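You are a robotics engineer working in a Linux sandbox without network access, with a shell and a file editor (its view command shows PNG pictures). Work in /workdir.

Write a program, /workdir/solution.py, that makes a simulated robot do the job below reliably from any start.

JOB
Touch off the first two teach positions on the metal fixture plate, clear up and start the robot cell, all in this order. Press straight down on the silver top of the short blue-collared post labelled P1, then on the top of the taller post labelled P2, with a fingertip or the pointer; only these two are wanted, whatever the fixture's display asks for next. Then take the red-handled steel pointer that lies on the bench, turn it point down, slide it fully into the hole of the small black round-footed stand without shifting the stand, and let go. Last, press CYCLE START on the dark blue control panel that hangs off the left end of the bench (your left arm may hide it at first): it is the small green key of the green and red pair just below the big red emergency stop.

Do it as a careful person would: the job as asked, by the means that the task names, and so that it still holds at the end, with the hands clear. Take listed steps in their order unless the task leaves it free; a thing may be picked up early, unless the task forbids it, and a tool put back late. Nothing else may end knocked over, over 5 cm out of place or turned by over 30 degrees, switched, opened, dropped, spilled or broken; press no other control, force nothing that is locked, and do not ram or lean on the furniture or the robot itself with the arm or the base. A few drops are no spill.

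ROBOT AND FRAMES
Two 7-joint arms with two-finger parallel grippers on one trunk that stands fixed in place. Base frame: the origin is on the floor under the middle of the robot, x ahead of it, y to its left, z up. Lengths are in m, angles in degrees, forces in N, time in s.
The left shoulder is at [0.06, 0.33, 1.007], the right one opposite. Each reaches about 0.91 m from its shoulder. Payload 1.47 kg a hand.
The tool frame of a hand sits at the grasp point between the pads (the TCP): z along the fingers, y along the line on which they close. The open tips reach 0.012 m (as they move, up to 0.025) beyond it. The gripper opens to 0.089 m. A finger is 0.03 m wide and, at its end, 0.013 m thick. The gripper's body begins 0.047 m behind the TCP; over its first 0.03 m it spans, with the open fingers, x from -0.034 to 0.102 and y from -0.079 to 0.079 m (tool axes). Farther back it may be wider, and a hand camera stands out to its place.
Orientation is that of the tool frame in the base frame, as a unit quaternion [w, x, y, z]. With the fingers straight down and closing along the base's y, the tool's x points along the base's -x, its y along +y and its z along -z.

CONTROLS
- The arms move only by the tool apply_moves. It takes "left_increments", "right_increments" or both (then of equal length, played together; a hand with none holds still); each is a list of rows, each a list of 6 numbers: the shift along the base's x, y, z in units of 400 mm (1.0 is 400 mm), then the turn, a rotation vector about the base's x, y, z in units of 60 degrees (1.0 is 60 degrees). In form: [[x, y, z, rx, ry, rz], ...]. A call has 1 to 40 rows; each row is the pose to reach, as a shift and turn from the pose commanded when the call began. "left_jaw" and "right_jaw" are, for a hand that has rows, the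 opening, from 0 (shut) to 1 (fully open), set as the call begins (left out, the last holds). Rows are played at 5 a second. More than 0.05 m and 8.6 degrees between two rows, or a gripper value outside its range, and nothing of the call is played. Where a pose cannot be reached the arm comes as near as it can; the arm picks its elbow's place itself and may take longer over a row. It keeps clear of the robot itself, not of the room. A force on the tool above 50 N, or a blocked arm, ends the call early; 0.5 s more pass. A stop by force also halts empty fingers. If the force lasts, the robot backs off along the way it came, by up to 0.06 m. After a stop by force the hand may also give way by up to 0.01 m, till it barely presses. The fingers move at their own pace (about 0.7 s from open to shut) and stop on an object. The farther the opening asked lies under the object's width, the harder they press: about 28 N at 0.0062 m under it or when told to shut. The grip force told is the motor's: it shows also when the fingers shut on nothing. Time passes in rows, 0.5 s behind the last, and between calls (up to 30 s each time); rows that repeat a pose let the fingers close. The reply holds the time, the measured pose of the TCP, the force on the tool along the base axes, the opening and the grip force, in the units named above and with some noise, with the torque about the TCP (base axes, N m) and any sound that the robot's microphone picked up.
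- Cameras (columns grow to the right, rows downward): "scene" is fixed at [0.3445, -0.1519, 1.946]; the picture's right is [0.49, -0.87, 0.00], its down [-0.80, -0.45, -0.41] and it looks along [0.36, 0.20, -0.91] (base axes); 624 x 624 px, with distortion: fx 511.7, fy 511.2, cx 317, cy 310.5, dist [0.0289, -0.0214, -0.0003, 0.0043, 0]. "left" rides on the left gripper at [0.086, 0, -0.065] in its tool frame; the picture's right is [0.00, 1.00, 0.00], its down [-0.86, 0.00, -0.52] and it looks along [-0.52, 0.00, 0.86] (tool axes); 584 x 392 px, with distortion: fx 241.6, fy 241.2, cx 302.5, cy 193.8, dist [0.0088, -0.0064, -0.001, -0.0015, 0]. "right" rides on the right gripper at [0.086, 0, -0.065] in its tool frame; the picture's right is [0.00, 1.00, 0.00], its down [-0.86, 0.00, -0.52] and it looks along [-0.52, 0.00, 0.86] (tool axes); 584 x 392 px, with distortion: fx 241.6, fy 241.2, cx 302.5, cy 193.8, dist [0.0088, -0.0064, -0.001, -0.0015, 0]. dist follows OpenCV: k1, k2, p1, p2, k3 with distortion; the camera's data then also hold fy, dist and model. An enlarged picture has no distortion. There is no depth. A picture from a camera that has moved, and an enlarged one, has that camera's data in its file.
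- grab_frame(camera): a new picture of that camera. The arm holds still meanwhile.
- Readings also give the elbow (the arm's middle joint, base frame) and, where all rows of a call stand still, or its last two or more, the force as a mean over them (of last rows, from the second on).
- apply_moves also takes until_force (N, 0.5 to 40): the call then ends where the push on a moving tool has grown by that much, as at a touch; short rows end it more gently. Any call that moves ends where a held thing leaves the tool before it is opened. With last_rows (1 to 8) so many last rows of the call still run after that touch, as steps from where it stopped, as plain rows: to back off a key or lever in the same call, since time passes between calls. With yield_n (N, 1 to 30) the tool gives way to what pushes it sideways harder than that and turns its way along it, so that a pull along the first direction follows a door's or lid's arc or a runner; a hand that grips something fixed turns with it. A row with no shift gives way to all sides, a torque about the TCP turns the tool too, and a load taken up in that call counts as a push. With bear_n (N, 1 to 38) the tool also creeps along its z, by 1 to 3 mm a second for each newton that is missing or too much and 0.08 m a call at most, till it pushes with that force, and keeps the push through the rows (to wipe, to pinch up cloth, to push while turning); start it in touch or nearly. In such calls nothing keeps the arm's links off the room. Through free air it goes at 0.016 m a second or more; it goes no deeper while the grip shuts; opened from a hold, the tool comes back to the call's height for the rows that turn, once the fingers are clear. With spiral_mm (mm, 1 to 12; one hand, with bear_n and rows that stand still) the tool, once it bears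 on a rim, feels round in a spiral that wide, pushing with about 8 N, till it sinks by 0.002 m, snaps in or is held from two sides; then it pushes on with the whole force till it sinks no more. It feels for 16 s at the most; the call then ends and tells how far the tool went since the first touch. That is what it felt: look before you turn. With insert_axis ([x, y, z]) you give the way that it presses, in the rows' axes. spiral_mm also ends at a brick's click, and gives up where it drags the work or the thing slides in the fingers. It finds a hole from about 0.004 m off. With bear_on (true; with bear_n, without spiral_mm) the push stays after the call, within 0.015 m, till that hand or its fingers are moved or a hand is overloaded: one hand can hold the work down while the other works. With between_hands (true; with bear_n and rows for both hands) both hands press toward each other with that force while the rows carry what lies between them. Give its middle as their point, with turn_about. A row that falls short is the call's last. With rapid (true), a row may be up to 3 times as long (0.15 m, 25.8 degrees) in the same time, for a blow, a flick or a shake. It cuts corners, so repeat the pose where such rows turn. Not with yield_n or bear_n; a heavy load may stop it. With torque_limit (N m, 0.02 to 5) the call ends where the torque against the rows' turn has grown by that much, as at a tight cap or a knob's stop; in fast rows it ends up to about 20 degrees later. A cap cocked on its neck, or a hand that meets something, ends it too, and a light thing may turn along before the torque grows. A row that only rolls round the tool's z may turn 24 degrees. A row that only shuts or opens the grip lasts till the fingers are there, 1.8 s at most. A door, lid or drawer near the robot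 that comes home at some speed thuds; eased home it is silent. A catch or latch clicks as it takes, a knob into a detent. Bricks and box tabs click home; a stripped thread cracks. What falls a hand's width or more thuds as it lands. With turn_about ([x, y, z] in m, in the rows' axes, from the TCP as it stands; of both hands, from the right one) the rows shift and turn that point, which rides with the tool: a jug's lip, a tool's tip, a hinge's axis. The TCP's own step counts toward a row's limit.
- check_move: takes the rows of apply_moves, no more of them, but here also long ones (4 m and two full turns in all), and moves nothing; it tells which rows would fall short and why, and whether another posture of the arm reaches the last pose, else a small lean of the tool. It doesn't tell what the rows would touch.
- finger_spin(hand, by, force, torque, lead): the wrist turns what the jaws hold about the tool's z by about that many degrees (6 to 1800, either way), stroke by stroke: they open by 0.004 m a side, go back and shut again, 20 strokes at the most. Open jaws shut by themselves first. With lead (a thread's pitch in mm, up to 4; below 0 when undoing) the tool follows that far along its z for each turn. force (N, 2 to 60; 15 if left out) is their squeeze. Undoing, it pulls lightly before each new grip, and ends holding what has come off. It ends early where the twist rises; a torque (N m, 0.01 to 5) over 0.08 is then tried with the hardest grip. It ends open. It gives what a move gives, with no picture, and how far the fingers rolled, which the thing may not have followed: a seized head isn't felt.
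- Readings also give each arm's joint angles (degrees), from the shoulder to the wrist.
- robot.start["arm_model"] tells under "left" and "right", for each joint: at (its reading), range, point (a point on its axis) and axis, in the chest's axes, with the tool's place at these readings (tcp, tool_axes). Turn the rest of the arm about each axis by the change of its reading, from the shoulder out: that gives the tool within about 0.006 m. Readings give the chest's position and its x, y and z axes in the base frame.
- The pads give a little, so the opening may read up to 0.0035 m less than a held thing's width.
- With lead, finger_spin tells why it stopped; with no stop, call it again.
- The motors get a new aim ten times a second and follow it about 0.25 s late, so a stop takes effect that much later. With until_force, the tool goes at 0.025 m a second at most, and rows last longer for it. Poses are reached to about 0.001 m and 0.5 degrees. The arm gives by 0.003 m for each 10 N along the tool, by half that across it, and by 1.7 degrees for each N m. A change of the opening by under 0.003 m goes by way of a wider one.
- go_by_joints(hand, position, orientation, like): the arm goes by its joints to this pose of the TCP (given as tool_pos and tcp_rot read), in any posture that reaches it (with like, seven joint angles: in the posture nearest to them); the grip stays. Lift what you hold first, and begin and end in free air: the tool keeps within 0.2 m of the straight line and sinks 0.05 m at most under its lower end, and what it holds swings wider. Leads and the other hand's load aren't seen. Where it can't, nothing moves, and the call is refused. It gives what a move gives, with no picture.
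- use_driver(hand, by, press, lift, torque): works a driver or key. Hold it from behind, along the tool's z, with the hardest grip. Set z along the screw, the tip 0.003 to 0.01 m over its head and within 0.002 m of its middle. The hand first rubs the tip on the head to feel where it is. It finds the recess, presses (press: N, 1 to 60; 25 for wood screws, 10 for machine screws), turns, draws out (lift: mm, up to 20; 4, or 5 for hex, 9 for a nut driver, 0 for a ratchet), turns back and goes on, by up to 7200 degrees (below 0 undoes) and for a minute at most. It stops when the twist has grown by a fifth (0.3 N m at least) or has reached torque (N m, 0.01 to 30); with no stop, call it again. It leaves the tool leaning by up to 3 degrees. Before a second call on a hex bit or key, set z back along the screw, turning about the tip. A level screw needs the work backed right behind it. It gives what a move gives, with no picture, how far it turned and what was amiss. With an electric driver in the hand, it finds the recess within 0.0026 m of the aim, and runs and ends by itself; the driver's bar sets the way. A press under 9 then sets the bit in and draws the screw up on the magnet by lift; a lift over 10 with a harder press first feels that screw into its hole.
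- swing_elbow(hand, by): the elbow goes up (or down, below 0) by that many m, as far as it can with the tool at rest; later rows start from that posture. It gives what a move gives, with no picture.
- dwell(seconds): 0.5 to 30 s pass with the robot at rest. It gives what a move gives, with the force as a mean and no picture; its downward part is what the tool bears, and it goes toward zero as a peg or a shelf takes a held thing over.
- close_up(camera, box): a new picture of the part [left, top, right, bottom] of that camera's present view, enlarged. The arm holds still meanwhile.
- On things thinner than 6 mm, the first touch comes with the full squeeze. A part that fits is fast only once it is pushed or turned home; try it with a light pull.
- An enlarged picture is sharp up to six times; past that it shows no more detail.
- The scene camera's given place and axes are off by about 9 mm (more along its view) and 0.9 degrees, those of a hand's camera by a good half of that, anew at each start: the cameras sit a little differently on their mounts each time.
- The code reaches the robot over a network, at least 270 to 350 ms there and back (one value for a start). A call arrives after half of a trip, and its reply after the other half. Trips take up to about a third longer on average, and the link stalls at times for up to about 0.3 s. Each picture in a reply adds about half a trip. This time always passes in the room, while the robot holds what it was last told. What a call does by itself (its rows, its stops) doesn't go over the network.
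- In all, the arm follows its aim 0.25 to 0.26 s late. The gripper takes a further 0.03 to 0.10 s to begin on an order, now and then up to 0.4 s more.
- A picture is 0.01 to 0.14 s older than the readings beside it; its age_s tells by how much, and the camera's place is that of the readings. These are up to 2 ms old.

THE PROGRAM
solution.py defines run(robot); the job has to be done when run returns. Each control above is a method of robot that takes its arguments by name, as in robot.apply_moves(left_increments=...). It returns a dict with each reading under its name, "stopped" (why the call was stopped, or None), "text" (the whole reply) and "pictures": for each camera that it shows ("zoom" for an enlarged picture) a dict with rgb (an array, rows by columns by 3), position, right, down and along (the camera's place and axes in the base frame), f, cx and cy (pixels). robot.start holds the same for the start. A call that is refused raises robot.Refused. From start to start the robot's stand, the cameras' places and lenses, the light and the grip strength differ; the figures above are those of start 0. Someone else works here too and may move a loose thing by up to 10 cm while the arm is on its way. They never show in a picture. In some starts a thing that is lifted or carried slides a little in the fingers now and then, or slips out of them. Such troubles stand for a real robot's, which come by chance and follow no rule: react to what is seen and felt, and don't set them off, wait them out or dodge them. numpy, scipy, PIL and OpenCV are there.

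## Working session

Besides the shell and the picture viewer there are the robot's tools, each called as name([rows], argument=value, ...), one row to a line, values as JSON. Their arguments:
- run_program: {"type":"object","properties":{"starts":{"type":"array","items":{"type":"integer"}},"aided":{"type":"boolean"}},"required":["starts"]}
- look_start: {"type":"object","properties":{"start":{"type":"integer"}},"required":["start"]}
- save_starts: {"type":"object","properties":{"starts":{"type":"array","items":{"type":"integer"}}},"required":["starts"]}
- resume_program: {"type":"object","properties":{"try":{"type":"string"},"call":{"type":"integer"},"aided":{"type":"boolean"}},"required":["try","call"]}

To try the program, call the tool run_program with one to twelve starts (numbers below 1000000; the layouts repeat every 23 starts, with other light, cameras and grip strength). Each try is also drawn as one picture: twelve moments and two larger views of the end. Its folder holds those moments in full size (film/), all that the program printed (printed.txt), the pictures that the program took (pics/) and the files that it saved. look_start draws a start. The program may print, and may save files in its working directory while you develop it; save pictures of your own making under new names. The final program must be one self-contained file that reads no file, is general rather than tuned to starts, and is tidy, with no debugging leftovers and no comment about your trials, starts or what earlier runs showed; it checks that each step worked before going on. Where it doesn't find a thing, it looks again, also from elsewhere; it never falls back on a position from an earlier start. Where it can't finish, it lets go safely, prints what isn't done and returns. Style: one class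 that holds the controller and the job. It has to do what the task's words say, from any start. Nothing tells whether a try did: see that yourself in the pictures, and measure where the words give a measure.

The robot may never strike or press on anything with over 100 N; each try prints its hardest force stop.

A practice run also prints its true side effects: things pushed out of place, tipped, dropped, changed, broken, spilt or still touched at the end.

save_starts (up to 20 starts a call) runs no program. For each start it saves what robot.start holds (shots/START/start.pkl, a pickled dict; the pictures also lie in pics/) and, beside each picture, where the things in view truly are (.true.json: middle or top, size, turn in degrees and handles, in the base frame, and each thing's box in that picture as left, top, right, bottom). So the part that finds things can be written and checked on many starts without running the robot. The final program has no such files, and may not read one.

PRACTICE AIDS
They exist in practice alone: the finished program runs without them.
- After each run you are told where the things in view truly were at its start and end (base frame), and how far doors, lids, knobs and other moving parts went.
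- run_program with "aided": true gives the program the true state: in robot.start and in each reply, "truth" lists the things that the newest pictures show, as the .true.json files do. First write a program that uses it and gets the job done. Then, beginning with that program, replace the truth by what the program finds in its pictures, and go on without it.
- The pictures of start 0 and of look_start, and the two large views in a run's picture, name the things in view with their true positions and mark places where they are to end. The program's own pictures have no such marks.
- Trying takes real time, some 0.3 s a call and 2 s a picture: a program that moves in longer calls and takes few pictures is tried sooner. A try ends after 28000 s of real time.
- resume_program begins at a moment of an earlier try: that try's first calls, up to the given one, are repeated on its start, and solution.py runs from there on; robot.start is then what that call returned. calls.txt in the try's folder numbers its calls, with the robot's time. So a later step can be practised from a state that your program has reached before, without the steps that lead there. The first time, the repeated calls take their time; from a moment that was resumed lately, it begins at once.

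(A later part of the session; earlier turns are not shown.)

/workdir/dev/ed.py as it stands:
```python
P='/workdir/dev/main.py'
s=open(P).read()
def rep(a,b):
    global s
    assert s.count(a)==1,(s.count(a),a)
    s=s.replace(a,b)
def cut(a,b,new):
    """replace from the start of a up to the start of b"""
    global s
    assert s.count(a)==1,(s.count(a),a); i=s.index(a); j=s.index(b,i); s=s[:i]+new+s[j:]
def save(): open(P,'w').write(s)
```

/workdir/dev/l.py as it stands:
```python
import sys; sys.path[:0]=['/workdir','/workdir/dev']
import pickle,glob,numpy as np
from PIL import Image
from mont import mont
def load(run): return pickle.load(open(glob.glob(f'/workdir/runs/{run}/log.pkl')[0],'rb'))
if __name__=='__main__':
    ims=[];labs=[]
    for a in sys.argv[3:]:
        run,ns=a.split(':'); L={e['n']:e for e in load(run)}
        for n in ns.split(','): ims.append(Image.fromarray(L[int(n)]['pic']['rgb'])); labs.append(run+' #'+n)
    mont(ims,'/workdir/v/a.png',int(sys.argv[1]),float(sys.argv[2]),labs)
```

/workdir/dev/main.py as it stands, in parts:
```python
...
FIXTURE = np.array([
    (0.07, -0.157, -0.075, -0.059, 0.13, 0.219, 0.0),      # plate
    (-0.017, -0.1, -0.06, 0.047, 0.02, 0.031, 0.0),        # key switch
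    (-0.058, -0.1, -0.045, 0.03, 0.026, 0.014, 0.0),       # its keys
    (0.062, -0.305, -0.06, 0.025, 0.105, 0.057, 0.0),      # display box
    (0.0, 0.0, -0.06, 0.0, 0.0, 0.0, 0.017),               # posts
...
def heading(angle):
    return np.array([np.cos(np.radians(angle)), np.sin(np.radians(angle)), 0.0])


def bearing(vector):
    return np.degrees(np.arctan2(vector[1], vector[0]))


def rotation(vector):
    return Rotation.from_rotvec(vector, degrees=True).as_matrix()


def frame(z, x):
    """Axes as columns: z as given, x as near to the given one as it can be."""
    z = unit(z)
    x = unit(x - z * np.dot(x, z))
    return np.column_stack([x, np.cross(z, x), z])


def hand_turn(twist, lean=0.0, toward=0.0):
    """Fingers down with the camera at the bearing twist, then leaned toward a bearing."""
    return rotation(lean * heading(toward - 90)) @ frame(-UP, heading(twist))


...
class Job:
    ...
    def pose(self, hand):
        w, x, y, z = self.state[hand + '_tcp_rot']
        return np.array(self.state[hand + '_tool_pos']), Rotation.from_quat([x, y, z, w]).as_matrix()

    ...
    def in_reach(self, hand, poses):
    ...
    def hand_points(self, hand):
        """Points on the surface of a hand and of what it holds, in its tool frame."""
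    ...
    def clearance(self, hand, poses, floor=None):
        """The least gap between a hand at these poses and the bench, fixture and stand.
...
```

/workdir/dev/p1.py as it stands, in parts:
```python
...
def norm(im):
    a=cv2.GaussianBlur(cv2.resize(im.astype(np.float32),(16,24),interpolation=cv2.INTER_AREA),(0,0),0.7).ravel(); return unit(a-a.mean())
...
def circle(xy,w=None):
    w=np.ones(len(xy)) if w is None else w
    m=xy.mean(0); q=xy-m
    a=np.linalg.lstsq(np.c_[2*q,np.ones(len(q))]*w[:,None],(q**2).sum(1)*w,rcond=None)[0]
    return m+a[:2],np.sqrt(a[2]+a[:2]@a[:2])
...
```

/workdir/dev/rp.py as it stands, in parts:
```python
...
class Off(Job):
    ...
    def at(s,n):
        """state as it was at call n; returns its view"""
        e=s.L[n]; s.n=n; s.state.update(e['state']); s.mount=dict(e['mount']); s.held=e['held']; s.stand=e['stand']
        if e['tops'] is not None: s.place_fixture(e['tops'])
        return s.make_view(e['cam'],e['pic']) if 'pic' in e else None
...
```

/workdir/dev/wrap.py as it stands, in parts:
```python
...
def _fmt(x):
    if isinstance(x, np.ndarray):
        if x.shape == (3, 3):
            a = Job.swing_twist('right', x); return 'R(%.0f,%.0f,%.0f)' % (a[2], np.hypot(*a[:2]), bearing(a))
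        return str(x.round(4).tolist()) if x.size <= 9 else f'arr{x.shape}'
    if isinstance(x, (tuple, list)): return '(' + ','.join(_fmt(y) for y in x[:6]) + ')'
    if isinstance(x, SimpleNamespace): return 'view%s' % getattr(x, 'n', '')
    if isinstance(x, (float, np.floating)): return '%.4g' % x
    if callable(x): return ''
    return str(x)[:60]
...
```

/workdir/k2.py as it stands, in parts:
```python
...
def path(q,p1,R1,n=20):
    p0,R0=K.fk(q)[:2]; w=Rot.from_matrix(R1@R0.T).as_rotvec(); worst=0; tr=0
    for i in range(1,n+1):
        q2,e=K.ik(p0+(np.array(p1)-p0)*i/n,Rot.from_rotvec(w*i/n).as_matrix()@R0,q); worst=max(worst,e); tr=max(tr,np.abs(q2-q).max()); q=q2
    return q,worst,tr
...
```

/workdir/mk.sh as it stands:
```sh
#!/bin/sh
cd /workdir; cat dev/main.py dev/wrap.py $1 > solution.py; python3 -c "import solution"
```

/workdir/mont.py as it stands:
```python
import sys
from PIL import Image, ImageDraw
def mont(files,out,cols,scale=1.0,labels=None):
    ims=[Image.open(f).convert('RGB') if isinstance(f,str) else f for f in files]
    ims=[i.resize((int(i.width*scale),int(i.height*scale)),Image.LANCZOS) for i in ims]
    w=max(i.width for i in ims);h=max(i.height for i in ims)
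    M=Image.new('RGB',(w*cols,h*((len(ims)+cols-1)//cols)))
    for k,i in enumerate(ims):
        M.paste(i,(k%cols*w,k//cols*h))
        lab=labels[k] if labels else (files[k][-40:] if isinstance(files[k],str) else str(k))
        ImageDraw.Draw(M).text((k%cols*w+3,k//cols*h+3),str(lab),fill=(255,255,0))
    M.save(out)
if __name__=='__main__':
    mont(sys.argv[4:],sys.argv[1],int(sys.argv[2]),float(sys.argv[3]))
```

```bash
cd /workdir && grep -v "support\|in_reach\|^ *stand \|=travel True" runs/018_start78/trace.txt | awk '/stow_pointer/{p=1} p' | cut -c1-170 | head -135
```

```text
stow_pointer 
 find_stand 
  travel right (0.42,-0.2,1.18) R(0,32,0)
   #42 t87 apply_moves r [0.5524, -0.2245, 1.1715] F[-0.1, -0.4, 0.6] w0.0 el1.30 j7 -30
   #43 t90 apply_moves r [0.4195, -0.1997, 1.1798] F[-0.7, 0.7, -0.2] w0.0 el1.26 j7 14
  #44 t90 grab_frame
  measure_stand [0.7717, 0.0216, 0.8482]
   #45 t90 close_up
  =measure_stand False
  measure_stand [0.6492, -0.1007, 0.8482]
   #46 t90 close_up
  =measure_stand True
 #47 t94 apply_moves r [0.4197, -0.1997, 1.1798] F[0.1, -0.3, 0.0] w0.0361 el1.26 j7 14
 find_pointer 
  #48 t94 grab_frame
  spot_pointer view48
   #49 t94 close_up
  =spot_pointer ([0.4802, -0.315, 0.8571],[0.001, 1.0, 0.0])
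 =find_pointer ([0.4802, -0.315, 0.8571],[0.001, 1.0, 0.0])
 pick_up ([0.4802, -0.315, 0.8571],[0.001, 1.0, 0.0])
  approach ([0.4802, -0.315, 0.8571],[0.001, 1.0, 0.0])
   travel right [0.4802, -0.277, 0.9266] R(90,40,90)
    #50 t99 apply_moves r [0.451, -0.2386, 1.0539] F[0.8, -0.1, 0.0] w0.0361 el1.28 j7 -44
    #51 t101 apply_moves r [0.48, -0.2772, 0.9272] F[0.7, -0.5, -0.4] w0.0361 el1.30 j7 -125
  =approach ((40,1,0.038),True)
  #52 t101 grab_frame
  spot_pointer view52
   #53 t101 close_up
  =spot_pointer ([0.4797, -0.3153, 0.8571],[0.0004, 1.0, 0.0])
  #54 t104 apply_moves r [0.4793, -0.2779, 0.9114] F[0.1, 0.3, 0.4] w0.0361 el1.30 j7 -127
  #55 t107 apply_moves r [0.4801, -0.2775, 0.8843] F[0.5, 0.5, 0.2] w0.0361 el1.30 j7 -132
  #56 t109 apply_moves r [0.4803, -0.2771, 0.8783] F[-0.5, -0.5, -0.3] w0.0361 el1.29 j7 -133 STOP stopped in row 6 (right hand): the force on the tool changed by as muc
  #57 t110 apply_moves r [0.4794, -0.2773, 0.8805] F[0.4, 1.5, 0.1] w0.0361 el1.29 j7 -132
  #58 t113 apply_moves r [0.4794, -0.2773, 0.8805] F[-0.5, -0.4, 0.7] w0.0 el1.29 j7 -132
  #59 t115 apply_moves r [0.4794, -0.2774, 0.8805] F[-1.2, -0.1, -0.4] w0.036 el1.29 j7 -132
  #60 t117 apply_moves r [0.4801, -0.2767, 0.9281] F[-0.3, -0.5, -0.6] w0.036 el1.30 j7 -124
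 =pick_up True
 find_pointer 
  #61 t117 grab_frame
  spot_pointer view61
   #62 t117 close_up
  =spot_pointer ([0.5205, -0.2561, 0.8571],[0.1651, 0.9863, -0.0])
 =find_pointer ([0.5205, -0.2561, 0.8571],[0.1651, 0.9863, -0.0])
 pick_up ([0.5205, -0.2561, 0.8571],[0.1651, 0.9863, -0.0])
  approach ([0.5205, -0.2561, 0.8571],[0.1651, 0.9863, -0.0])
   travel right [0.5295, -0.2019, 0.9226] R(80,0,-180)
    #63 t121 apply_moves r [0.4792, -0.2775, 0.9586] F[-0.6, 0.3, 0.6] w0.036 el1.30 j7 -119
    #64 t123 apply_moves r [0.5309, -0.2015, 0.958] F[-0.1, 0.2, -0.3] w0.036 el1.29 j7 -67
    #65 t125 apply_moves r [0.529, -0.2023, 0.9218] F[-0.4, -0.5, -0.3] w0.036 el1.29 j7 -68
  =approach ((0,1,0.055),False)
  #66 t125 grab_frame
  spot_pointer view66
   #67 t125 close_up
  =spot_pointer ([0.5204, -0.2565, 0.8571],[0.1645, 0.9864, -0.0])
  #68 t128 apply_moves r [0.5296, -0.2017, 0.9078] F[-0.7, -0.2, 0.8] w0.036 el1.29 j7 -68
  #69 t130 apply_moves r [0.5293, -0.2022, 0.881] F[-0.1, 0.0, 0.0] w0.036 el1.28 j7 -69
  #70 t132 apply_moves r [0.5293, -0.2022, 0.8747] F[0.2, -1.0, 0.4] w0.036 el1.29 j7 -69 STOP stopped in row 6 (right hand): the force on the tool changed by as muc
  #71 t134 apply_moves r [0.5296, -0.202, 0.8768] F[0.2, 0.5, 0.4] w0.036 el1.29 j7 -69
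  #72 t136 apply_moves r [0.5294, -0.2021, 0.8767] F[0.1, -0.5, 0.0] w0.0181 el1.29 j7 -70
  #73 t138 apply_moves r [0.5298, -0.2029, 0.9243] F[0.4, 0.1, -1.2] w0.0181 el1.30 j7 -67
 =pick_up False
 lay_down 
  =free_spot [0.47, -0.2, 0.8482]
  travel right [0.467, -0.2171, 0.9167] R(80,0,80)
   #74 t140 apply_moves r [0.4661, -0.2161, 0.9166] F[0.2, 0.1, -0.6] w0.0181 el1.30 j7 -62
  #75 t146 apply_moves r [0.4668, -0.2167, 0.8765] F[-0.2, -0.7, -0.4] w0.0175 el1.30 j7 -64 STOP stopped in row 23 (right hand): the force on the tool changed by as mu
  #76 t147 apply_moves r [0.4667, -0.2166, 0.8774] F[-0.1, 0.5, -1.6] w0.0175 el1.30 j7 -64
  #77 t149 apply_moves r [0.4667, -0.2166, 0.8774] F[-0.1, -0.3, -0.1] w0.0359 el1.30 j7 -64
  #78 t151 apply_moves r [0.4669, -0.2169, 0.9582] F[0.3, -0.8, 0.0] w0.0359 el1.30 j7 -62
 find_pointer 
  #79 t151 grab_frame
  spot_pointer view79
   #80 t151 close_up
  =spot_pointer ([0.4561, -0.271, 0.8571],[0.1731, 0.9849, 0.0])
 =find_pointer ([0.4561, -0.271, 0.8571],[0.1731, 0.9849, 0.0])
 pick_up ([0.4561, -0.271, 0.8571],[0.1731, 0.9849, 0.0])
  approach ([0.4561, -0.271, 0.8571],[0.1731, 0.9849, 0.0])
   travel right [0.4626, -0.2335, 0.9266] R(80,40,80)
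    #81 t156 apply_moves r [0.4618, -0.2334, 0.9262] F[0.2, 0.2, -0.5] w0.0359 el1.30 j7 -110
  =approach ((40,1,0.038),True)
  #82 t156 grab_frame
  spot_pointer view82
   #83 t156 close_up
  =spot_pointer ([0.4562, -0.2712, 0.8571],[0.1699, 0.9855, -0.0])
  #84 t159 apply_moves r [0.4635, -0.2343, 0.9113] F[0.3, -0.6, -0.5] w0.0359 el1.30 j7 -113
  #85 t161 apply_moves r [0.4623, -0.2332, 0.8844] F[-1.4, -0.3, 0.8] w0.0359 el1.30 j7 -120
  #86 t163 apply_moves r [0.4626, -0.2334, 0.8784] F[0.1, -0.3, 1.0] w0.0359 el1.30 j7 -122 STOP stopped in row 6 (right hand): the force on the tool changed by as muc
  #87 t165 apply_moves r [0.4624, -0.2334, 0.8802] F[0.5, -0.5, -0.9] w0.0359 el1.30 j7 -121
  #88 t167 apply_moves r [0.4624, -0.2334, 0.8803] F[-0.6, -0.4, -0.6] w0.0178 el1.30 j7 -121
  #89 t169 apply_moves r [0.4628, -0.2343, 0.9286] F[-0.5, -0.5, -1.7] w0.0178 el1.30 j7 -110
 =pick_up True
 insert 
  =free_spot [0.47, -0.2, 0.8482]
  travel right [0.4497, -0.1888, 0.9949] R(150,50,-30)
   #90 t174 apply_moves r [0.4563, -0.2114, 0.962] F[0.3, -0.6, -1.6] w0.0178 el1.29 j7 -91
   #91 t178 apply_moves r [0.4496, -0.189, 0.9943] F[0.6, -0.3, 0.0] w0.0 el1.29 j7 -79 STOP stopped in row 14 (right hand): the held thing left the tool; the comm <left 
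  =travel False
 #92 t180 apply_moves r [0.4496, -0.189, 0.9944] F[1.0, -0.4, -0.2] w0.036 el1.29 j7 -79
 find_pointer 
  #93 t180 grab_frame
  spot_pointer view93
   #94 t180 close_up
  =spot_pointer ([0.557, -0.2969, 0.8571],[-0.6267, 0.7793, -0.0])
 =find_pointer ([0.557, -0.2969, 0.8571],[-0.6267, 0.7793, -0.0])
 pick_up ([0.557, -0.2969, 0.8571],[-0.6267, 0.7793, -0.0])
  approach ([0.557, -0.2969, 0.8571],[-0.6267, 0.7793, -0.0])
   travel right [0.5226, -0.254, 0.9226] R(129,0,-0)
    #95 t185 apply_moves r [0.5229, -0.2535, 0.9232] F[-0.4, 0.5, -0.3] w0.036 el1.30 j7 -119
  =approach ((0,1,0.055),False)
  #96 t185 grab_frame
  spot_pointer view96
   #97 t185 close_up
  =spot_pointer ([0.5568, -0.2967, 0.8571],[-0.6278, 0.7784, 0.0])
  #98 t188 apply_moves r [0.5222, -0.254, 0.9068] F[0.6, 0.4, 0.0] w0.036 el1.30 j7 -120
  #99 t190 apply_moves r [0.5218, -0.2543, 0.8807] F[0.0, -0.2, 0.3] w0.036 el1.29 j7 -120
  #100 t193 apply_moves r [0.5227, -0.2541, 0.8744] F[0.4, 0.5, 0.9] w0.036 el1.29 j7 -120 STOP stopped in row 7 (right hand): the force on the tool changed by as muc
  #101 t194 apply_moves r [0.5221, -0.2541, 0.8764] F[0.1, 0.3, 0.5] w0.036 el1.29 j7 -120
  #102 t196 apply_moves r [0.5222, -0.2541, 0.8764] F[0.3, 0.0, -0.1] w0.0181 el1.29 j7 -120
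  #103 t198 apply_moves r [0.5226, -0.2536, 0.924] F[-0.7, -0.5, -0.9] w0.0181 el1.30 j7 -120
 =pick_up False
 lay_down 
  =free_spot [0.47, -0.2, 0.8482]
  travel right [0.4668, -0.2173, 0.9164] R(80,0,80)
   #104 t202 apply_moves r [0.4658, -0.2178, 0.9167] F[0.3, 0.5, -1.2] w0.0181 el1.30 j7 -65
  #105 t208 apply_moves r [0.4665, -0.2176, 0.8767] F[0.8, -0.3, -0.1] w0.0181 el1.30 j7 -65 STOP stopped in row 23 (right hand): the force on the tool changed by as mu
  #106 t209 apply_moves r [0.4658, -0.2179, 0.8771] F[-0.4, 0.6, -1.1] w0.0181 el1.30 j7 -65
  #107 t211 apply_moves r [0.4659, -0.2179, 0.8771] F[0.2, 0.0, 0.5] w0.0361 el1.30 j7 -65
  #108 t213 apply_moves r [0.4661, -0.2175, 0.9577] F[-0.3, -0.8, 0.9] w0.0361 el1.31 j7 -65
 find_pointer 
  #109 t213 grab_frame
  spot_pointer view109
   #110 t213 close_up
  =spot_pointer ([0.464, -0.2731, 0.8571],[0.1717, 0.9852, -0.0])
 =find_pointer ([0.464, -0.2731, 0.8571],[0.1717, 0.9852, -0.0])
 pick_up ([0.464, -0.2731, 0.8571],[0.1717, 0.9852, -0.0])
```

```bash
cd /workdir && grep -v "support\|in_reach\|=travel True" runs/018_start78/trace.txt | awk '/#119 /{p=1} p' | cut -c1-150 | head -62
```

```text
  #119 t232 apply_moves r [0.4704, -0.2358, 0.9291] F[0.0, -0.1, -0.4] w0.0182 el1.30 j7 -115
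 =pick_up True
 insert 
  =free_spot [0.47, -0.2, 0.8482]
  travel right [0.4497, -0.1882, 0.9951] R(150,50,-30)
   #120 t236 apply_moves r [0.4607, -0.2116, 0.9615] F[0.8, -0.2, -0.5] w0.0182 el1.29 j7 -103
   #121 t239 apply_moves r [0.4501, -0.1885, 0.9955] F[0.5, -0.3, -1.4] w0.0182 el1.27 j7 -90
  travel right [0.5778, -0.0584, 1.0225] R(150,50,-30)
   #122 t243 apply_moves r [0.5773, -0.058, 1.0219] F[0.5, 0.3, -0.5] w0.0182 el1.27 j7 -72
  measure_stand [0.65, -0.1002, 0.8507]
   #123 t243 close_up
  =measure_stand True
   stand [0.6486, -0.0995, 0.8497] held ([-0.0443, 0.0, -0.0067],[0.7642, -0.0014, 0.645]) tops [[0.6452, -0.2402, 0.9232], [0.7858, -0.2504, 1.0239]]
  measure_held 
   #124 t243 grab_frame
   #125 t243 close_up
   #126 t243 close_up
   #127 t243 close_up
  =measure_held True
   stand [0.6486, -0.0995, 0.8497] held ([-0.0415, -0.0008, -0.0082],[0.761, 0.003, 0.6488]) tops [[0.6452, -0.2402, 0.9232], [0.7858, -0.2504, 1.0239
  fits_stand -30
  =fits_stand True
  hover -30
   #128 t248 apply_moves r [0.5786, -0.0593, 1.0335] F[0.6, -0.4, -1.0] w0.0182 el1.27 j7 -74
   #129 t250 apply_moves r [0.632, -0.0886, 1.0322] F[-0.7, 0.2, -2.1] w0.0182 el1.26 j7 -77
   measure_stand [0.6486, -0.0995, 0.8497]
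    #130 t250 close_up
   =measure_stand True
    stand [0.6496, -0.0997, 0.8495] held ([-0.0415, -0.0008, -0.0082],[0.761, 0.003, 0.6488]) tops [[0.6452, -0.2402, 0.9232], [0.7858, -0.2504, 1.023
   measure_held 
    #131 t250 grab_frame
    #132 t250 close_up
    #133 t250 close_up
    #134 t250 close_up
   =measure_held True
    stand [0.6496, -0.0997, 0.8495] held ([-0.0415, -0.0003, -0.0084],[0.7587, 0.0031, 0.6514]) tops [[0.6452, -0.2402, 0.9232], [0.7858, -0.2504, 1.0
  =hover True
  slide_in -30
   #135 t256 apply_moves r [0.6315, -0.0891, 1.0281] F[0.8, -0.1, -1.9] w0.0182 el1.26 j7 -77
   #136 t257 apply_moves r [0.6318, -0.0893, 1.0191] F[0.6, 0.6, -1.3] w0.0182 el1.26 j7 -76
   #137 t264 apply_moves r [0.6312, -0.0885, 0.9693] F[-0.6, 0.5, -1.5] w0.0182 el1.25 j7 -70
   #138 t266 apply_moves r [0.6319, -0.0889, 0.9617] F[-0.3, -0.5, 0.6] w0.0182 el1.25 j7 -69 STOP stopped in row 9 (right hand): the force on the too
   seen_handle [0.6497, -0.0993, 0.9987] [0.0017, -0.001, -1.0]
    #139 t266 grab_frame
   =seen_handle (([0.6489, -0.1007, 0.9981],R(60,1,55)),0.8557)
   #140 t269 apply_moves r [0.6319, -0.0889, 0.9617] F[-0.5, 0.0, 0.8] w0.0531 el1.25 j7 -69
   #141 t271 apply_moves r [0.58, -0.0596, 0.9821] F[-0.7, 0.2, -0.3] w0.0531 el1.26 j7 -68
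   #142 t273 apply_moves r [0.5447, -0.0379, 1.0023] F[0.6, -0.1, 0.2] w0.0531 el1.27 j7 -67
  =slide_in True
 pointer_in_stand 
  #143 t275 apply_moves r [0.5449, -0.0381, 1.0022] F[0.1, 0.5, 0.7] w0.0352 el1.28 j7 -67
  travel right [0.563, -0.0497, 1.0085] R(150,50,-30)
   #144 t277 apply_moves r [0.5628, -0.0503, 1.008] F[-0.3, 0.3, -0.6] w0.0352 el1.27 j7 -68
  seen_handle [0.6496, -0.0997, 0.9985] [-0.0, -0.0, -1.0]
   #145 t277 grab_frame
  =seen_handle (([0.6519, -0.0956, 0.998],R(60,2,-120)),1)
 =pointer_in_stand True
start_cycle 
 travel right (0.42,-0.2,1.18) R(0,32,0)
  #146 t280 apply_moves r [0.5147, -0.0999, 1.0653] F[0.2, -0.2, -0.2] w0.0352 el1.29 j7 -50
  #147 t283 apply_moves r [0.4685, -0.1505, 1.123] F[0.0, -0.6, -0.2] w0.0352 el1.27 j7 -27
  #148 t286 apply_moves r [0.4201, -0.1993, 1.1793] F[0.6, -0.4, 0.4] w0.0352 el1.24 j7 2
```

```bash
cd /workdir && cat > /tmp/e.py <<'E'
import sys; sys.path[:0]=['dev']
from ed import rep,cut,save
rep("""# The hand in its tool frame.""","""SHOULDERS = {'left': (0.06, 0.33, 1.007), 'right': (0.06, -0.33, 1.007)}
EASY_TWIST = {'left': -20, 'right': 20}

# The hand in its tool frame.""")
rep("""UP = np.array([0.0, 0.0, 1.0])

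SH""","""UP = np.array([0.0, 0.0, 1.0])
SH""")
rep("""def project(view, points):""",'''def swing_twist(turn, near):
    """The lean of a hand (as a level vector) and its twist, taken within 180 of near."""
    lean, toward = np.degrees(np.arccos(np.clip(-turn[2, 2], -1, 1))), bearing(turn[:, 2])
    twist = bearing(rotation(lean * heading(toward - 90)).T @ turn[:, 0])
    return np.r_[lean * heading(toward)[:2], (twist - near + 180) % 360 - 180 + near]


def project(view, points):''')
rep("""            if grasp not in failed and abs(self.swing_twist('right', turn)[2] - 20) < 150:
""","""            twist = swing_twist(turn, EASY_TWIST['right'])[2] - EASY_TWIST['right']
            if grasp not in failed and abs(twist) < 150:
""")
cut("""    @staticmethod
    def swing_twist(hand, turn):""","""            if self.in_reach(hand, route + (""",'''    def wrist_twist(self, hand):
        """Roughly how far the hand is twisted, counted through the wrist's last joint."""
        roll = self.state[hand + '_joint angles'][6]
        return bearing(self.pose(hand)[0] - SHOULDERS[hand]) + (roll if hand == 'left' else -roll)

    @staticmethod
    def sweep(places, turns, count):
        """Poses evenly spread between two places and two turns, each given by swing_twist."""
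        return [(place, hand_turn(turn[2], np.linalg.norm(turn[:2]), bearing(turn)))
                for place, turn in zip(np.linspace(*places, count + 1),
                                       np.linspace(*turns, count + 1))]

    def travel(self, hand, place, turn, then=None):
        """Go to a pose, over whatever is in the way. Tells whether the hand got there.

        The wrist never rolls through its stop. Nothing moves unless the whole way is in
        reach, and the place then after it.
        """
        (here, facing), place = self.pose(hand), np.array(place, float)
        turns = swing_twist(facing, self.wrist_twist(hand)), swing_twist(turn, EASY_TWIST[hand])
        for rise in (None, 0.0, 0.03, 0.06, 0.1, 0.15, 0.2):
            ends = [here, place]
            if rise is not None:
                ends = [np.r_[end[:2], max(here[2], place[2]) + rise] for end in ends]
            if self.clearance(hand, self.sweep(ends, turns, 24)) < 0.012:
                continue
            route = self.sweep(ends, turns, int(np.linalg.norm(turns[1] - turns[0]) // 70) + 1)
            route = route[1:] if rise is None else route + [(place, turn)]
''')
save()
E
python3 /tmp/e.py; sed -i "s/Job.swing_twist('right', x)/swing_twist(x, 20)/" dev/wrap.py; grep -n "swing_twist" dev/*.py | grep -v main | head; cat > /tmp/t.py <<'E'
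import sys; sys.path[:0]=['/workdir/dev']
from rp import *
import os
D={'left':[],'right':[]}
for run in sorted(os.listdir('runs')):
    if run[:3] not in('013','015','017','018') or run=='018_start58': continue
    J=Off(run)
    for n,e in J.L.items():
        J.state.update(e['state'])
        for h in D:
            D[h].append(swing_twist(J.pose(h)[1],EASY_TWIST[h])[2]-J.wrist_twist(h))
for h in D: print(h,np.percentile(D[h],[0,1,50,99,100]))
E
python3 /tmp/t.py
```

```text
dev/wrap.py:10:            a = swing_twist(x, 20); return 'R(%.0f,%.0f,%.0f)' % (a[2], np.hypot(*a[:2]), bearing(a))
left [-12.3597   0.2511  55.484   92.7912 105.9066]
right [-67.4063 -49.9499   7.1245  61.1716  76.2581]
```

```bash
cd /workdir && ./mk.sh
```

```text
(no output)
```

run_program(starts=[58,262,240])

```text
start 58: the program ran to its end; ended at 201 s after 139 calls; force stops 0; side effects: none; picture: runs/023_start58/film.png
truly, at the start (base frame, m): touch pad one middle [0.645, -0.24, 0.921], slid to -0.0 (shut 0.0, open 0.005); touch pad two middle [0.785, -0.25, 1.021], slid to -0.0 (shut 0.0, open 0.005); teach pointer middle [0.48, -0.242, 0.859], turned 0.0 degrees; pointer stand top [0.65, -0.1, 0.854], turned -90.0 degrees
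truly, at the end (base frame, m): touch pad one middle [0.645, -0.24, 0.921], slid to -0.0 (shut 0.0, open 0.005); touch pad two middle [0.785, -0.25, 1.021], slid to -0.0 (shut 0.0, open 0.005); teach pointer middle [0.647, -0.098, 0.926], turned 56.0 degrees; pointer stand top [0.65, -0.1, 0.854], turned -90.0 degrees; cycle start key middle [0.88, 0.274, 1.118], slid to -0.0 (shut 0.0, open 0.002); setup key ring middle [0.884, 0.373, 1.089], turned to 0.0 degrees (shut 0.0, open 360.0); control emergency stop middle [0.845, 0.271, 1.192], slid to 0.0 (shut 0.0, open 0.006); black spare setup key middle [0.884, 0.373, 1.07], turned to -0.0 degrees (shut 0.0, open 80.0); setup key middle [0.899, 0.365, 1.1], turned -116.0 degrees; cycle stop key middle [0.868, 0.249, 1.118], slid to -0.0 (shut 0.0, open 0.002); setup key switch middle [0.911, 0.36, 1.1], turned to -0.0 degrees (shut 0.0, open 90.0); alarm off button middle [0.888, 0.3, 1.04], slid to -0.0 (shut 0.0, open 0.004); count zero key middle [0.908, 0.331, 1.15], slid to -0.0 (shut 0.0, open 0.002); lower out button middle [0.903, 0.331, 1.04], slid to -0.0 (shut 0.0, open 0.004); reset key middle [0.905, 0.325, 1.195], slid to -0.0 (shut 0.0, open 0.002); feed stop key middle [0.92, 0.357, 1.15], slid to -0.0 (shut 0.0, open 0.002)
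truly, parts that move: touch pad one slides from 0 (shut) to 5 (open) mm: -0 at the start, -0 to 5 on the way, -0 at the end; touch pad two slides from 0 (shut) to 5 (open) mm: -0 at the start, -0 to 4.7 on the way, -0 at the end; control emergency stop slides from 0 (shut) to 6 (open) mm: 0 at the start, 0 to 0 on the way, 0 at the end; del key slides from 0 (shut) to 2 (open) mm: -0 at the start, -0 to -0 on the way, -0 at the end; black spare setup key turns from 0 (shut) to 80 (open) degrees: -0 at the start, -0 to -0 on the way, -0 at the end; letter u key slides from 0 (shut) to 2 (open) mm: -0 at the start, -0 to -0 on the way, -0 at the end; lamp test key slides from 0 (shut) to 2 (open) mm: -0 at the start, -0 to -0 on the way, -0 at the end; alarm off button slides from 0 (shut) to 4 (open) mm: -0 at the start, -0 to -0 on the way, -0 at the end
Done: P1 and P2 touched off, pointer in its stand, CYCLE START pressed.
calls 108 t 200.9

start 262: the program ran to its end; ended at 207 s after 144 calls; force stops 0; side effects: none; picture: runs/023_start262/film.png
truly, at the start (base frame, m): touch pad one middle [0.645, -0.24, 0.921], slid to -0.0 (shut 0.0, open 0.005); touch pad two middle [0.785, -0.25, 1.021], slid to -0.0 (shut 0.0, open 0.005); teach pointer middle [0.48, -0.242, 0.859], turned 0.0 degrees; pointer stand top [0.65, -0.1, 0.854], turned -90.0 degrees; cycle start key middle [0.88, 0.274, 1.118], slid to -0.0 (shut 0.0, open 0.002)
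truly, at the end (base frame, m): touch pad one middle [0.645, -0.24, 0.921], slid to -0.0 (shut 0.0, open 0.005); touch pad two middle [0.785, -0.25, 1.021], slid to -0.0 (shut 0.0, open 0.005); teach pointer middle [0.542, -0.288, 0.859], turned 163.0 degrees; pointer stand top [0.65, -0.1, 0.854], turned -90.0 degrees; cycle start key middle [0.88, 0.274, 1.118], slid to -0.0 (shut 0.0, open 0.002); fixture key middle [0.587, -0.34, 0.941], turned -3.0 degrees; fixture key ring middle [0.571, -0.34, 0.93], turned to 88.7 degrees (shut 0.0, open 360.0); fixture key switch middle [0.601, -0.34, 0.941], turned to 90.0 degrees (shut 0.0, open 90.0); control emergency stop middle [0.845, 0.271, 1.192], slid to 0.0 (shut 0.0, open 0.006); plain spare fixture key middle [0.571, -0.339, 0.909], turned to 0.0 degrees (shut 0.0, open 80.0); setup key ring middle [0.884, 0.373, 1.089], turned to 0.0 degrees (shut 0.0, open 360.0); black spare setup key middle [0.884, 0.373, 1.07], turned to -0.0 degrees (shut 0.0, open 80.0); setup key middle [0.899, 0.365, 1.1], turned -116.0 degrees; cycle stop key middle [0.868, 0.249, 1.118], slid to -0.0 (shut 0.0, open 0.002); count zero key middle [0.908, 0.331, 1.15], slid to -0.0 (shut 0.0, open 0.002); setup key switch middle [0.911, 0.36, 1.1], turned to -0.0 degrees (shut 0.0, open 90.0)
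truly, parts that move: touch pad one slides from 0 (shut) to 5 (open) mm: -0 at the start, -0 to 5 on the way, -0 at the end; touch pad two slides from 0 (shut) to 5 (open) mm: -0 at the start, -0 to 5 on the way, -0 at the end; cycle start key slides from 0 (shut) to 2 (open) mm: -0 at the start, -0 to -0 on the way, -0 at the end; control emergency stop slides from 0 (shut) to 6 (open) mm: 0 at the start, 0 to 0 on the way, 0 at the end; cycle stop key slides from 0 (shut) to 2 (open) mm: -0 at the start, -0 to -0 on the way, -0 at the end; del key slides from 0 (shut) to 2 (open) mm: -0 at the start, -0 to -0 on the way, -0 at the end; = key slides from 0 (shut) to 2 (open) mm: -0 at the start, -0 to -0 on the way, -0 at the end; letter u key slides from 0 (shut) to 2 (open) mm: -0 at the start, -0 to -0 on the way, -0 at the end
Stopped: the hand has no room to take the pointer.
Not done: put the pointer into its stand; press CYCLE START.
calls 119 t 205.7

start 240: the program ran to its end; ended at 194 s after 131 calls; force stops 0; side effects: none; picture: runs/023_start240/film.png
truly, at the start (base frame, m): touch pad one middle [0.595, -0.29, 0.921], slid to -0.0 (shut 0.0, open 0.005); touch pad two middle [0.735, -0.3, 1.021], slid to -0.0 (shut 0.0, open 0.005); teach pointer middle [0.43, -0.293, 0.859], turned 0.0 degrees; pointer stand top [0.6, -0.15, 0.854], turned -90.0 degrees; cycle start key middle [0.83, 0.224, 1.118], slid to -0.0 (shut 0.0, open 0.002); control emergency stop middle [0.795, 0.22, 1.192], slid to 0.0 (shut 0.0, open 0.006); letter u key middle [0.818, 0.199, 1.348], slid to -0.0 (shut 0.0, open 0.002); del key middle [0.823, 0.21, 1.297], slid to -0.0 (shut 0.0, open 0.002); = key middle [0.823, 0.21, 1.324],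 slid to -0.0 (shut 0.0, open 0.002); letter n key middle [0.818, 0.199, 1.372], slid to -0.0 (shut 0.0, open 0.002); cycle stop key middle [0.818, 0.199, 1.118], slid to -0.0 (shut 0.0, open 0.002); letter g key middle [0.818, 0.199, 1.396], slid to -0.0 (shut 0.0, open 0.002); fixture key middle [0.537, -0.39, 0.941], turned -3.0 degrees; letter t key middle [0.829, 0.222, 1.348], slid to -0.0 (shut 0.0, open 0.002); letter z key middle [0.834, 0.233, 1.324], slid to -0.0 (shut 0.0, open 0.002); letter m key middle [0.829, 0.222, 1.372], slid to -0.0 (shut 0.0, open 0.002)
truly, at the end (base frame, m): touch pad one middle [0.595, -0.29, 0.921], slid to -0.0 (shut 0.0, open 0.005); touch pad two middle [0.735, -0.3, 1.021], slid to -0.0 (shut 0.0, open 0.005); teach pointer middle [0.598, -0.148, 0.927], turned 61.0 degrees; pointer stand top [0.6, -0.15, 0.854], turned -90.0 degrees; cycle start key middle [0.83, 0.224, 1.118], slid to -0.0 (shut 0.0, open 0.002); setup key ring middle [0.834, 0.322, 1.089], turned to 0.0 degrees (shut 0.0, open 360.0); control emergency stop middle [0.795, 0.22, 1.192], slid to 0.0 (shut 0.0, open 0.006); black spare setup key middle [0.834, 0.322, 1.07], turned to -0.0 degrees (shut 0.0, open 80.0); setup key middle [0.849, 0.315, 1.1], turned -116.0 degrees; cycle stop key middle [0.818, 0.199, 1.118], slid to -0.0 (shut 0.0, open 0.002); setup key switch middle [0.861, 0.309, 1.1], turned to -0.0 degrees (shut 0.0, open 90.0); alarm off button middle [0.838, 0.249, 1.04], slid to -0.0 (shut 0.0, open 0.004); count zero key middle [0.858, 0.281, 1.15], slid to -0.0 (shut 0.0, open 0.002); lower out button middle [0.853, 0.28, 1.04], slid to -0.0 (shut 0.0, open 0.004); reset key middle [0.855, 0.275, 1.195], slid to -0.0 (shut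 0.0, open 0.002); feed stop key middle [0.87, 0.306, 1.15], slid to -0.0 (shut 0.0, open 0.002)
truly, parts that move: touch pad one slides from 0 (shut) to 5 (open) mm: -0 at the start, -0 to 5 on the way, -0 at the end; touch pad two slides from 0 (shut) to 5 (open) mm: -0 at the start, -0 to 5 on the way, -0 at the end; cycle start key slides from 0 (shut) to 2 (open) mm: -0 at the start, -0 to 1.6 on the way, -0 at the end; control emergency stop slides from 0 (shut) to 6 (open) mm: 0 at the start, 0 to 0 on the way, 0 at the end; letter u key slides from 0 (shut) to 2 (open) mm: -0 at the start, -0 to -0 on the way, -0 at the end; del key slides from 0 (shut) to 2 (open) mm: -0 at the start, -0 to -0 on the way, -0 at the end; = key slides from 0 (shut) to 2 (open) mm: -0 at the start, -0 to -0 on the way, -0 at the end; letter n key slides from 0 (shut) to 2 (open) mm: -0 at the start, -0 to -0 on the way, -0 at the end
Done: P1 and P2 touched off, pointer in its stand, CYCLE START pressed.
calls 106 t 194.0
```

```bash
cd /workdir && grep -v "support\|in_reach True\|^ *stand \|=travel True\|close_up" runs/023_start262/trace.txt | awk '/find_pointer/{p=1} p' | cut -c1-140 | head -130; grep -rh "fixture key ring" runs/*/printed.txt | head -2;  grep -rho '"name": "fixture key ring"[^}]*}' shots/2*/pics/*.true.json | head -3
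```

```text
 find_pointer 
  #51 t95 grab_frame
  spot_pointer view51
  =spot_pointer ([0.4804, -0.3154, 0.8581],[-0.0039, 1.0, -0.0])
 =find_pointer ([0.4804, -0.3154, 0.8581],[-0.0039, 1.0, -0.0])
 pick_up ([0.4804, -0.3154, 0.8581],[-0.0039, 1.0, -0.0])
  approach ([0.4804, -0.3154, 0.8581],[-0.0039, 1.0, -0.0])
   travel right [0.4802, -0.2774, 0.9276] R(90,40,90)
    #53 t100 apply_moves r [0.4511, -0.2368, 1.0526] F[-0.9, 0.0, 0.7] w0.036 el1.23 j7 -13
    #54 t102 apply_moves r [0.4796, -0.2769, 0.929] F[0.5, -0.5, 0.1] w0.036 el1.12 j7 -67
  =approach ((40,1,0.038),True)
  #55 t102 grab_frame
  spot_pointer view55
 =pick_up False
 find_pointer 
  #56 t102 grab_frame
  spot_pointer view56
  travel right (0.42,-0.2,1.18) R(0,32,0)
   #57 t106 apply_moves r [0.4498, -0.2425, 1.0563] F[-0.2, -0.2, -0.8] w0.036 el1.23 j7 -13
   #58 t108 apply_moves r [0.4185, -0.1996, 1.1776] F[0.1, 0.2, 0.6] w0.036 el1.26 j7 40
  #59 t108 grab_frame
  spot_pointer view59
  =spot_pointer ([0.5212, -0.3585, 0.8581],[0.2884, 0.9575, -0.0])
 =find_pointer ([0.5212, -0.3585, 0.8581],[0.2884, 0.9575, -0.0])
 pick_up ([0.5212, -0.3585, 0.8581],[0.2884, 0.9575, -0.0])
  approach ([0.5212, -0.3585, 0.8581],[0.2884, 0.9575, -0.0])
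   travel right [0.55, -0.2627, 0.9267] R(73,15,-107)
    #61 t113 apply_moves r [0.4851, -0.2301, 1.0545] F[-0.4, 0.1, -0.5] w0.036 el1.30 j7 -4
    #62 t116 apply_moves r [0.5502, -0.2634, 0.9243] F[-0.5, -0.4, -0.7] w0.036 el1.28 j7 -62
  =approach ((-15,1,0.1),False)
  #63 t116 grab_frame
  spot_pointer view63
  =spot_pointer ([0.5212, -0.3584, 0.8581],[0.2914, 0.9566, 0.0])
  #65 t118 apply_moves r [0.5508, -0.2624, 0.9117] F[0.6, 1.0, 0.5] w0.036 el1.27 j7 -62
  #66 t120 apply_moves r [0.55, -0.2626, 0.8925] F[-0.5, -0.2, 0.7] w0.036 el1.27 j7 -63 STOP stopped in row 7 (right hand): the force on th
  #67 t122 apply_moves r [0.5508, -0.2621, 0.9275] F[0.2, -0.1, 0.6] w0.036 el1.28 j7 -62
 =pick_up False
 find_pointer 
  #68 t122 grab_frame
  spot_pointer view68
  =spot_pointer ([0.5212, -0.358, 0.8581],[0.2917, 0.9565, -0.0])
 =find_pointer ([0.5212, -0.358, 0.8581],[0.2917, 0.9565, -0.0])
 pick_up ([0.5212, -0.358, 0.8581],[0.2917, 0.9565, -0.0])
  approach ([0.5212, -0.358, 0.8581],[0.2917, 0.9565, -0.0])
   travel right [0.5504, -0.2623, 0.9267] R(-107,15,-107)
    #70 t126 apply_moves r [0.5525, -0.2617, 0.9579] F[1.4, -0.5, -1.1] w0.036 el1.28 j7 -62
    #71 t129 apply_moves r [0.5483, -0.2624, 0.9569] F[-0.4, 0.3, 0.3] w0.036 el1.28 j7 -3
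    #72 t131 apply_moves r [0.5511, -0.2628, 0.9576] F[-0.7, -0.7, 0.1] w0.036 el1.27 j7 52
    #73 t134 apply_moves r [0.5495, -0.2624, 0.9583] F[-0.3, -0.2, 0.6] w0.036 el1.26 j7 105
    #74 t136 apply_moves r [0.5516, -0.2627, 0.9268] F[1.0, -0.3, -1.0] w0.036 el1.25 j7 104
  =approach ((-15,-1,0.1),False)
  #75 t136 grab_frame
  spot_pointer view75
  =spot_pointer ([0.521, -0.3583, 0.8581],[0.2893, 0.9572, -0.0])
  #77 t138 apply_moves r [0.5496, -0.2626, 0.912] F[0.1, 0.2, 0.7] w0.036 el1.25 j7 104
  #78 t141 apply_moves r [0.5499, -0.2617, 0.8922] F[-0.6, -0.9, 1.1] w0.036 el1.24 j7 104 STOP stopped in row 7 (right hand): the force on 
  #79 t142 apply_moves r [0.5496, -0.2634, 0.9254] F[-0.2, -0.5, 0.8] w0.036 el1.25 j7 105
 =pick_up False
 find_pointer 
  #80 t142 grab_frame
  spot_pointer view80
  =spot_pointer ([0.5211, -0.3582, 0.8581],[0.2905, 0.9569, -0.0])
 =find_pointer ([0.5211, -0.3582, 0.8581],[0.2905, 0.9569, -0.0])
 pick_up ([0.5211, -0.3582, 0.8581],[0.2905, 0.9569, -0.0])
  approach ([0.5211, -0.3582, 0.8581],[0.2905, 0.9569, -0.0])
   travel right [0.5501, -0.2626, 0.9236] R(73,0,-180)
    #82 t146 apply_moves r [0.5496, -0.2628, 0.9558] F[-1.2, 0.2, -0.5] w0.036 el1.26 j7 106
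    #83 t149 apply_moves r [0.5485, -0.2633, 0.9559] F[0.1, 0.2, 0.1] w0.036 el1.28 j7 51
    #84 t152 apply_moves r [0.5514, -0.2635, 0.9556] F[0.3, 0.3, 0.8] w0.036 el1.29 j7 -8
    #85 t154 apply_moves r [0.5499, -0.2622, 0.9553] F[0.1, 0.1, -0.3] w0.036 el1.29 j7 -70
    #86 t156 apply_moves r [0.5504, -0.2633, 0.9231] F[-0.5, -1.5, 0.7] w0.036 el1.29 j7 -71
  =approach ((0,1,0.1),False)
  #87 t156 grab_frame
  spot_pointer view87
  =spot_pointer ([0.5209, -0.3587, 0.8581],[0.2912, 0.9567, 0.0])
  #89 t159 apply_moves r [0.5501, -0.2631, 0.9084] F[0.4, 0.0, 0.7] w0.036 el1.28 j7 -72
  #90 t161 apply_moves r [0.5488, -0.2612, 0.89] F[-0.7, -0.8, 0.5] w0.036 el1.29 j7 -73 STOP stopped in row 7 (right hand): the force on th
  #91 t163 apply_moves r [0.5507, -0.2644, 0.9252] F[0.5, 0.7, 0.2] w0.036 el1.29 j7 -72
 =pick_up False
 find_pointer 
  #92 t163 grab_frame
  spot_pointer view92
  =spot_pointer ([0.5212, -0.3585, 0.8581],[0.2912, 0.9567, 0.0])
 =find_pointer ([0.5212, -0.3585, 0.8581],[0.2912, 0.9567, 0.0])
 pick_up ([0.5212, -0.3585, 0.8581],[0.2912, 0.9567, 0.0])
  approach ([0.5212, -0.3585, 0.8581],[0.2912, 0.9567, 0.0])
   travel right [0.5503, -0.2628, 0.9236] R(-107,0,0)
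    #94 t166 apply_moves r [0.5497, -0.2651, 0.9548] F[0.4, 0.3, -0.4] w0.036 el1.29 j7 -70
    #95 t169 apply_moves r [0.552, -0.2627, 0.9544] F[0.6, -0.9, 0.7] w0.036 el1.29 j7 -11
    #96 t172 apply_moves r [0.5493, -0.2635, 0.9552] F[-0.3, 0.0, 0.2] w0.036 el1.29 j7 48
    #97 t175 apply_moves r [0.5502, -0.2619, 0.9543] F[-0.7, 0.2, -0.1] w0.036 el1.29 j7 106
    #98 t176 apply_moves r [0.551, -0.263, 0.9237] F[-0.1, -0.5, 0.0] w0.036 el1.28 j7 102
  =approach ((0,-1,0.1),False)
  #99 t176 grab_frame
  spot_pointer view99
  =spot_pointer ([0.5206, -0.3582, 0.8581],[0.2916, 0.9565, 0.0])
  #101 t179 apply_moves r [0.5501, -0.2617, 0.9092] F[0.7, 0.1, -0.5] w0.036 el1.28 j7 102
  #102 t181 apply_moves r [0.5491, -0.2635, 0.8898] F[0.2, 0.6, 0.9] w0.036 el1.27 j7 99 STOP stopped in row 7 (right hand): the force on th
  #103 t183 apply_moves r [0.5506, -0.2623, 0.9238] F[0.5, 0.6, -0.6] w0.036 el1.29 j7 103
 =pick_up False
 find_pointer 
  #104 t183 grab_frame
  spot_pointer view104
  =spot_pointer ([0.5208, -0.3583, 0.8581],[0.2921, 0.9564, -0.0])
 =find_pointer ([0.5208, -0.3583, 0.8581],[0.2921, 0.9564, -0.0])
 pick_up ([0.5208, -0.3583, 0.8581],[0.2921, 0.9564, -0.0])
  approach ([0.5208, -0.3583, 0.8581],[0.2921, 0.9564, -0.0])
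   travel right [0.5543, -0.2484, 0.9279] R(73,30,-107)
    #106 t187 apply_moves r [0.5526, -0.2612, 0.9558] F[0.4, 0.7, 0.5] w0.036 el1.29 j7 105
    #107 t190 apply_moves r [0.5508, -0.2592, 0.9603] F[-0.1, 0.9, 0.4] w0.036 el1.28 j7 54
    #108 t192 apply_moves r [0.5521, -0.2527, 0.9575] F[0.6, 0.6, 0.1] w0.036 el1.27 j7 -0
    #109 t195 apply_moves r [0.5537, -0.2483, 0.9585] F[-0.7, 0.0, 0.2] w0.036 el1.26 j7 -55
    #110 t197 apply_moves r [0.5538, -0.2491, 0.9283] F[-0.7, 0.0, 0.5] w0.036 el1.26 j7 -54
  =approach ((-30,1,0.115),False)
  #111 t197 grab_frame
  spot_pointer view111
 =pick_up False
 find_pointer 
  #113 t197 grab_frame
  spot_pointer view113
  travel right (0.42,-0.2,1.18) R(0,32,0)
   #115 t202 apply_moves r [0.4871, -0.2251, 1.0542] F[0.9, 0.4, -0.1] w0.036 el1.30 j7 -1
   #116 t204 apply_moves r [0.4189, -0.1984, 1.1765] F[-0.3, 0.6, -0.4] w0.036 el1.26 j7 43
   #117 t206 apply_moves r [0.4206, -0.2001, 1.1808] F[0.2, 0.7, 0.9] w0.036 el1.26 j7 43
  #118 t206 grab_frame
  spot_pointer view118
  =spot_pointer ([0.5214, -0.3584, 0.8581],[0.2882, 0.9576, 0.0])
 =find_pointer ([0.5214, -0.3584, 0.8581],[0.2882, 0.9576, 0.0])
 pick_up ([0.5214, -0.3584, 0.8581],[0.2882, 0.9576, 0.0])
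  approach ([0.5214, -0.3584, 0.8581],[0.2882, 0.9576, 0.0])
```

View /workdir/runs/023_start262/film.png

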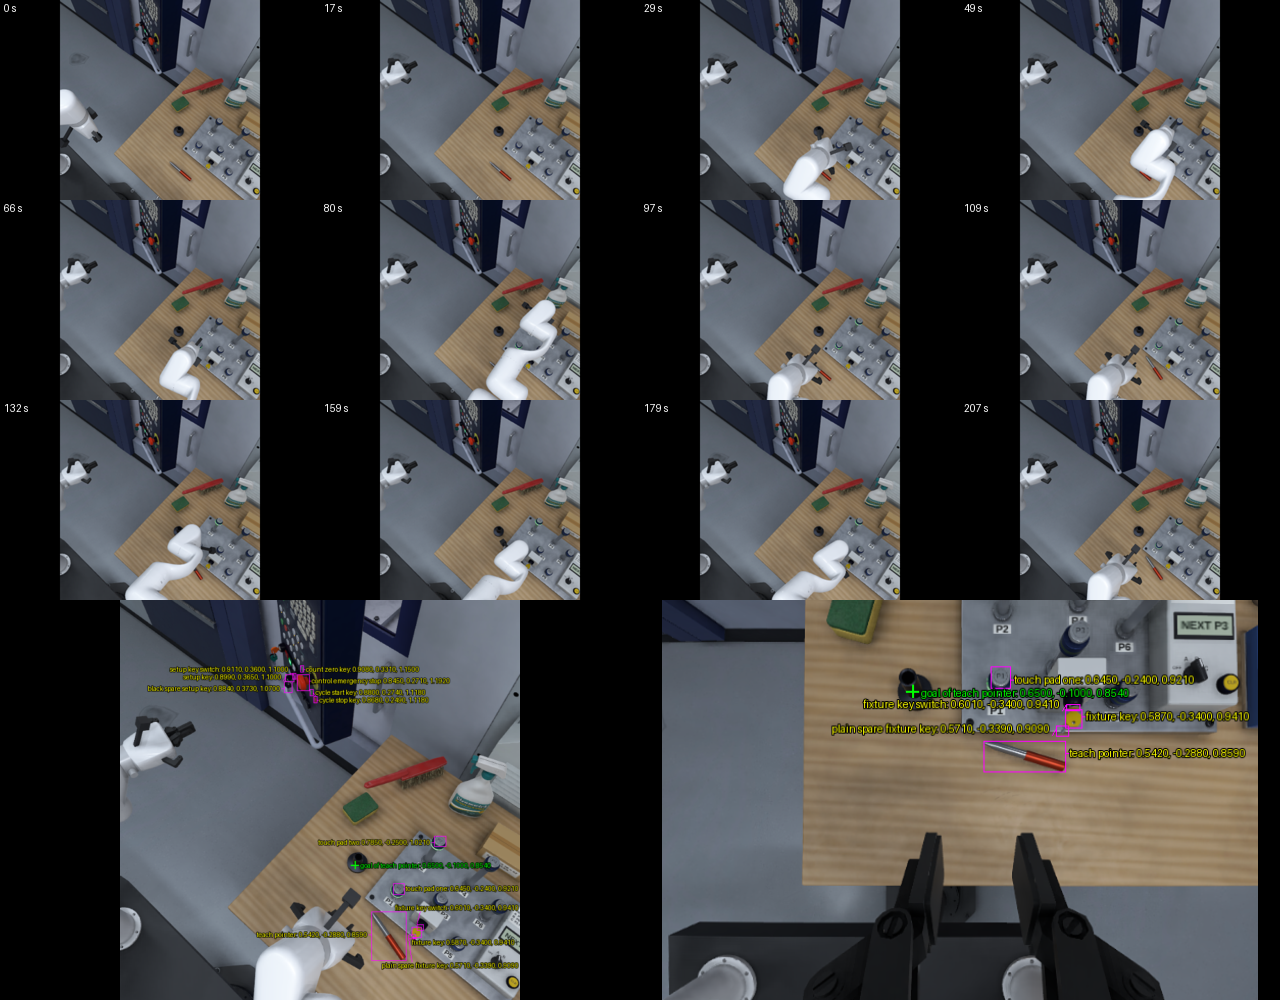

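```bash
cd /workdir && cat > /tmp/t.py <<'E'
import sys; sys.path[:0]=['/workdir/dev']
from rp import *
J=Off('023_start262'); ims=[]
for n in (59,87,99,111):
    v=J.at(n); k=1.5
    im=cv2.resize(np.uint8(np.clip(v.rgb*1.3,0,255)),None,fx=k,fy=k,interpolation=cv2.INTER_CUBIC)
    def dot(P,c):
        for q in project(v,P):
            if np.abs(q).max()<3000: cv2.circle(im,tuple(np.int32(np.round((q+.5)*k-.5))),1,c,-1)
    x,y,b,t,hx,hy,_=FIXTURE[0]
    for z,c in((b,(0,255,0)),(t,(0,255,255))):
        dot(J.tops[0]+np.array([(x-hx,y+s*hy,z) for s in np.linspace(-1,1,60)])@J.fixture.T,c)
    p,T=J.pose('right'); h=J.hand_points('right'); h=h[h[:,2]>-0.04]; dot(p+h@T.T,(255,255,0))
    ims.append(Image.fromarray(im))
W=Image.new('RGB',(876*2,588*2))
for i,im in enumerate(ims): W.paste(im,(876*(i%2),588*(i//2)))
W.save('v/a.png')
E
python3 /tmp/t.py
```

```text
(no output)
```

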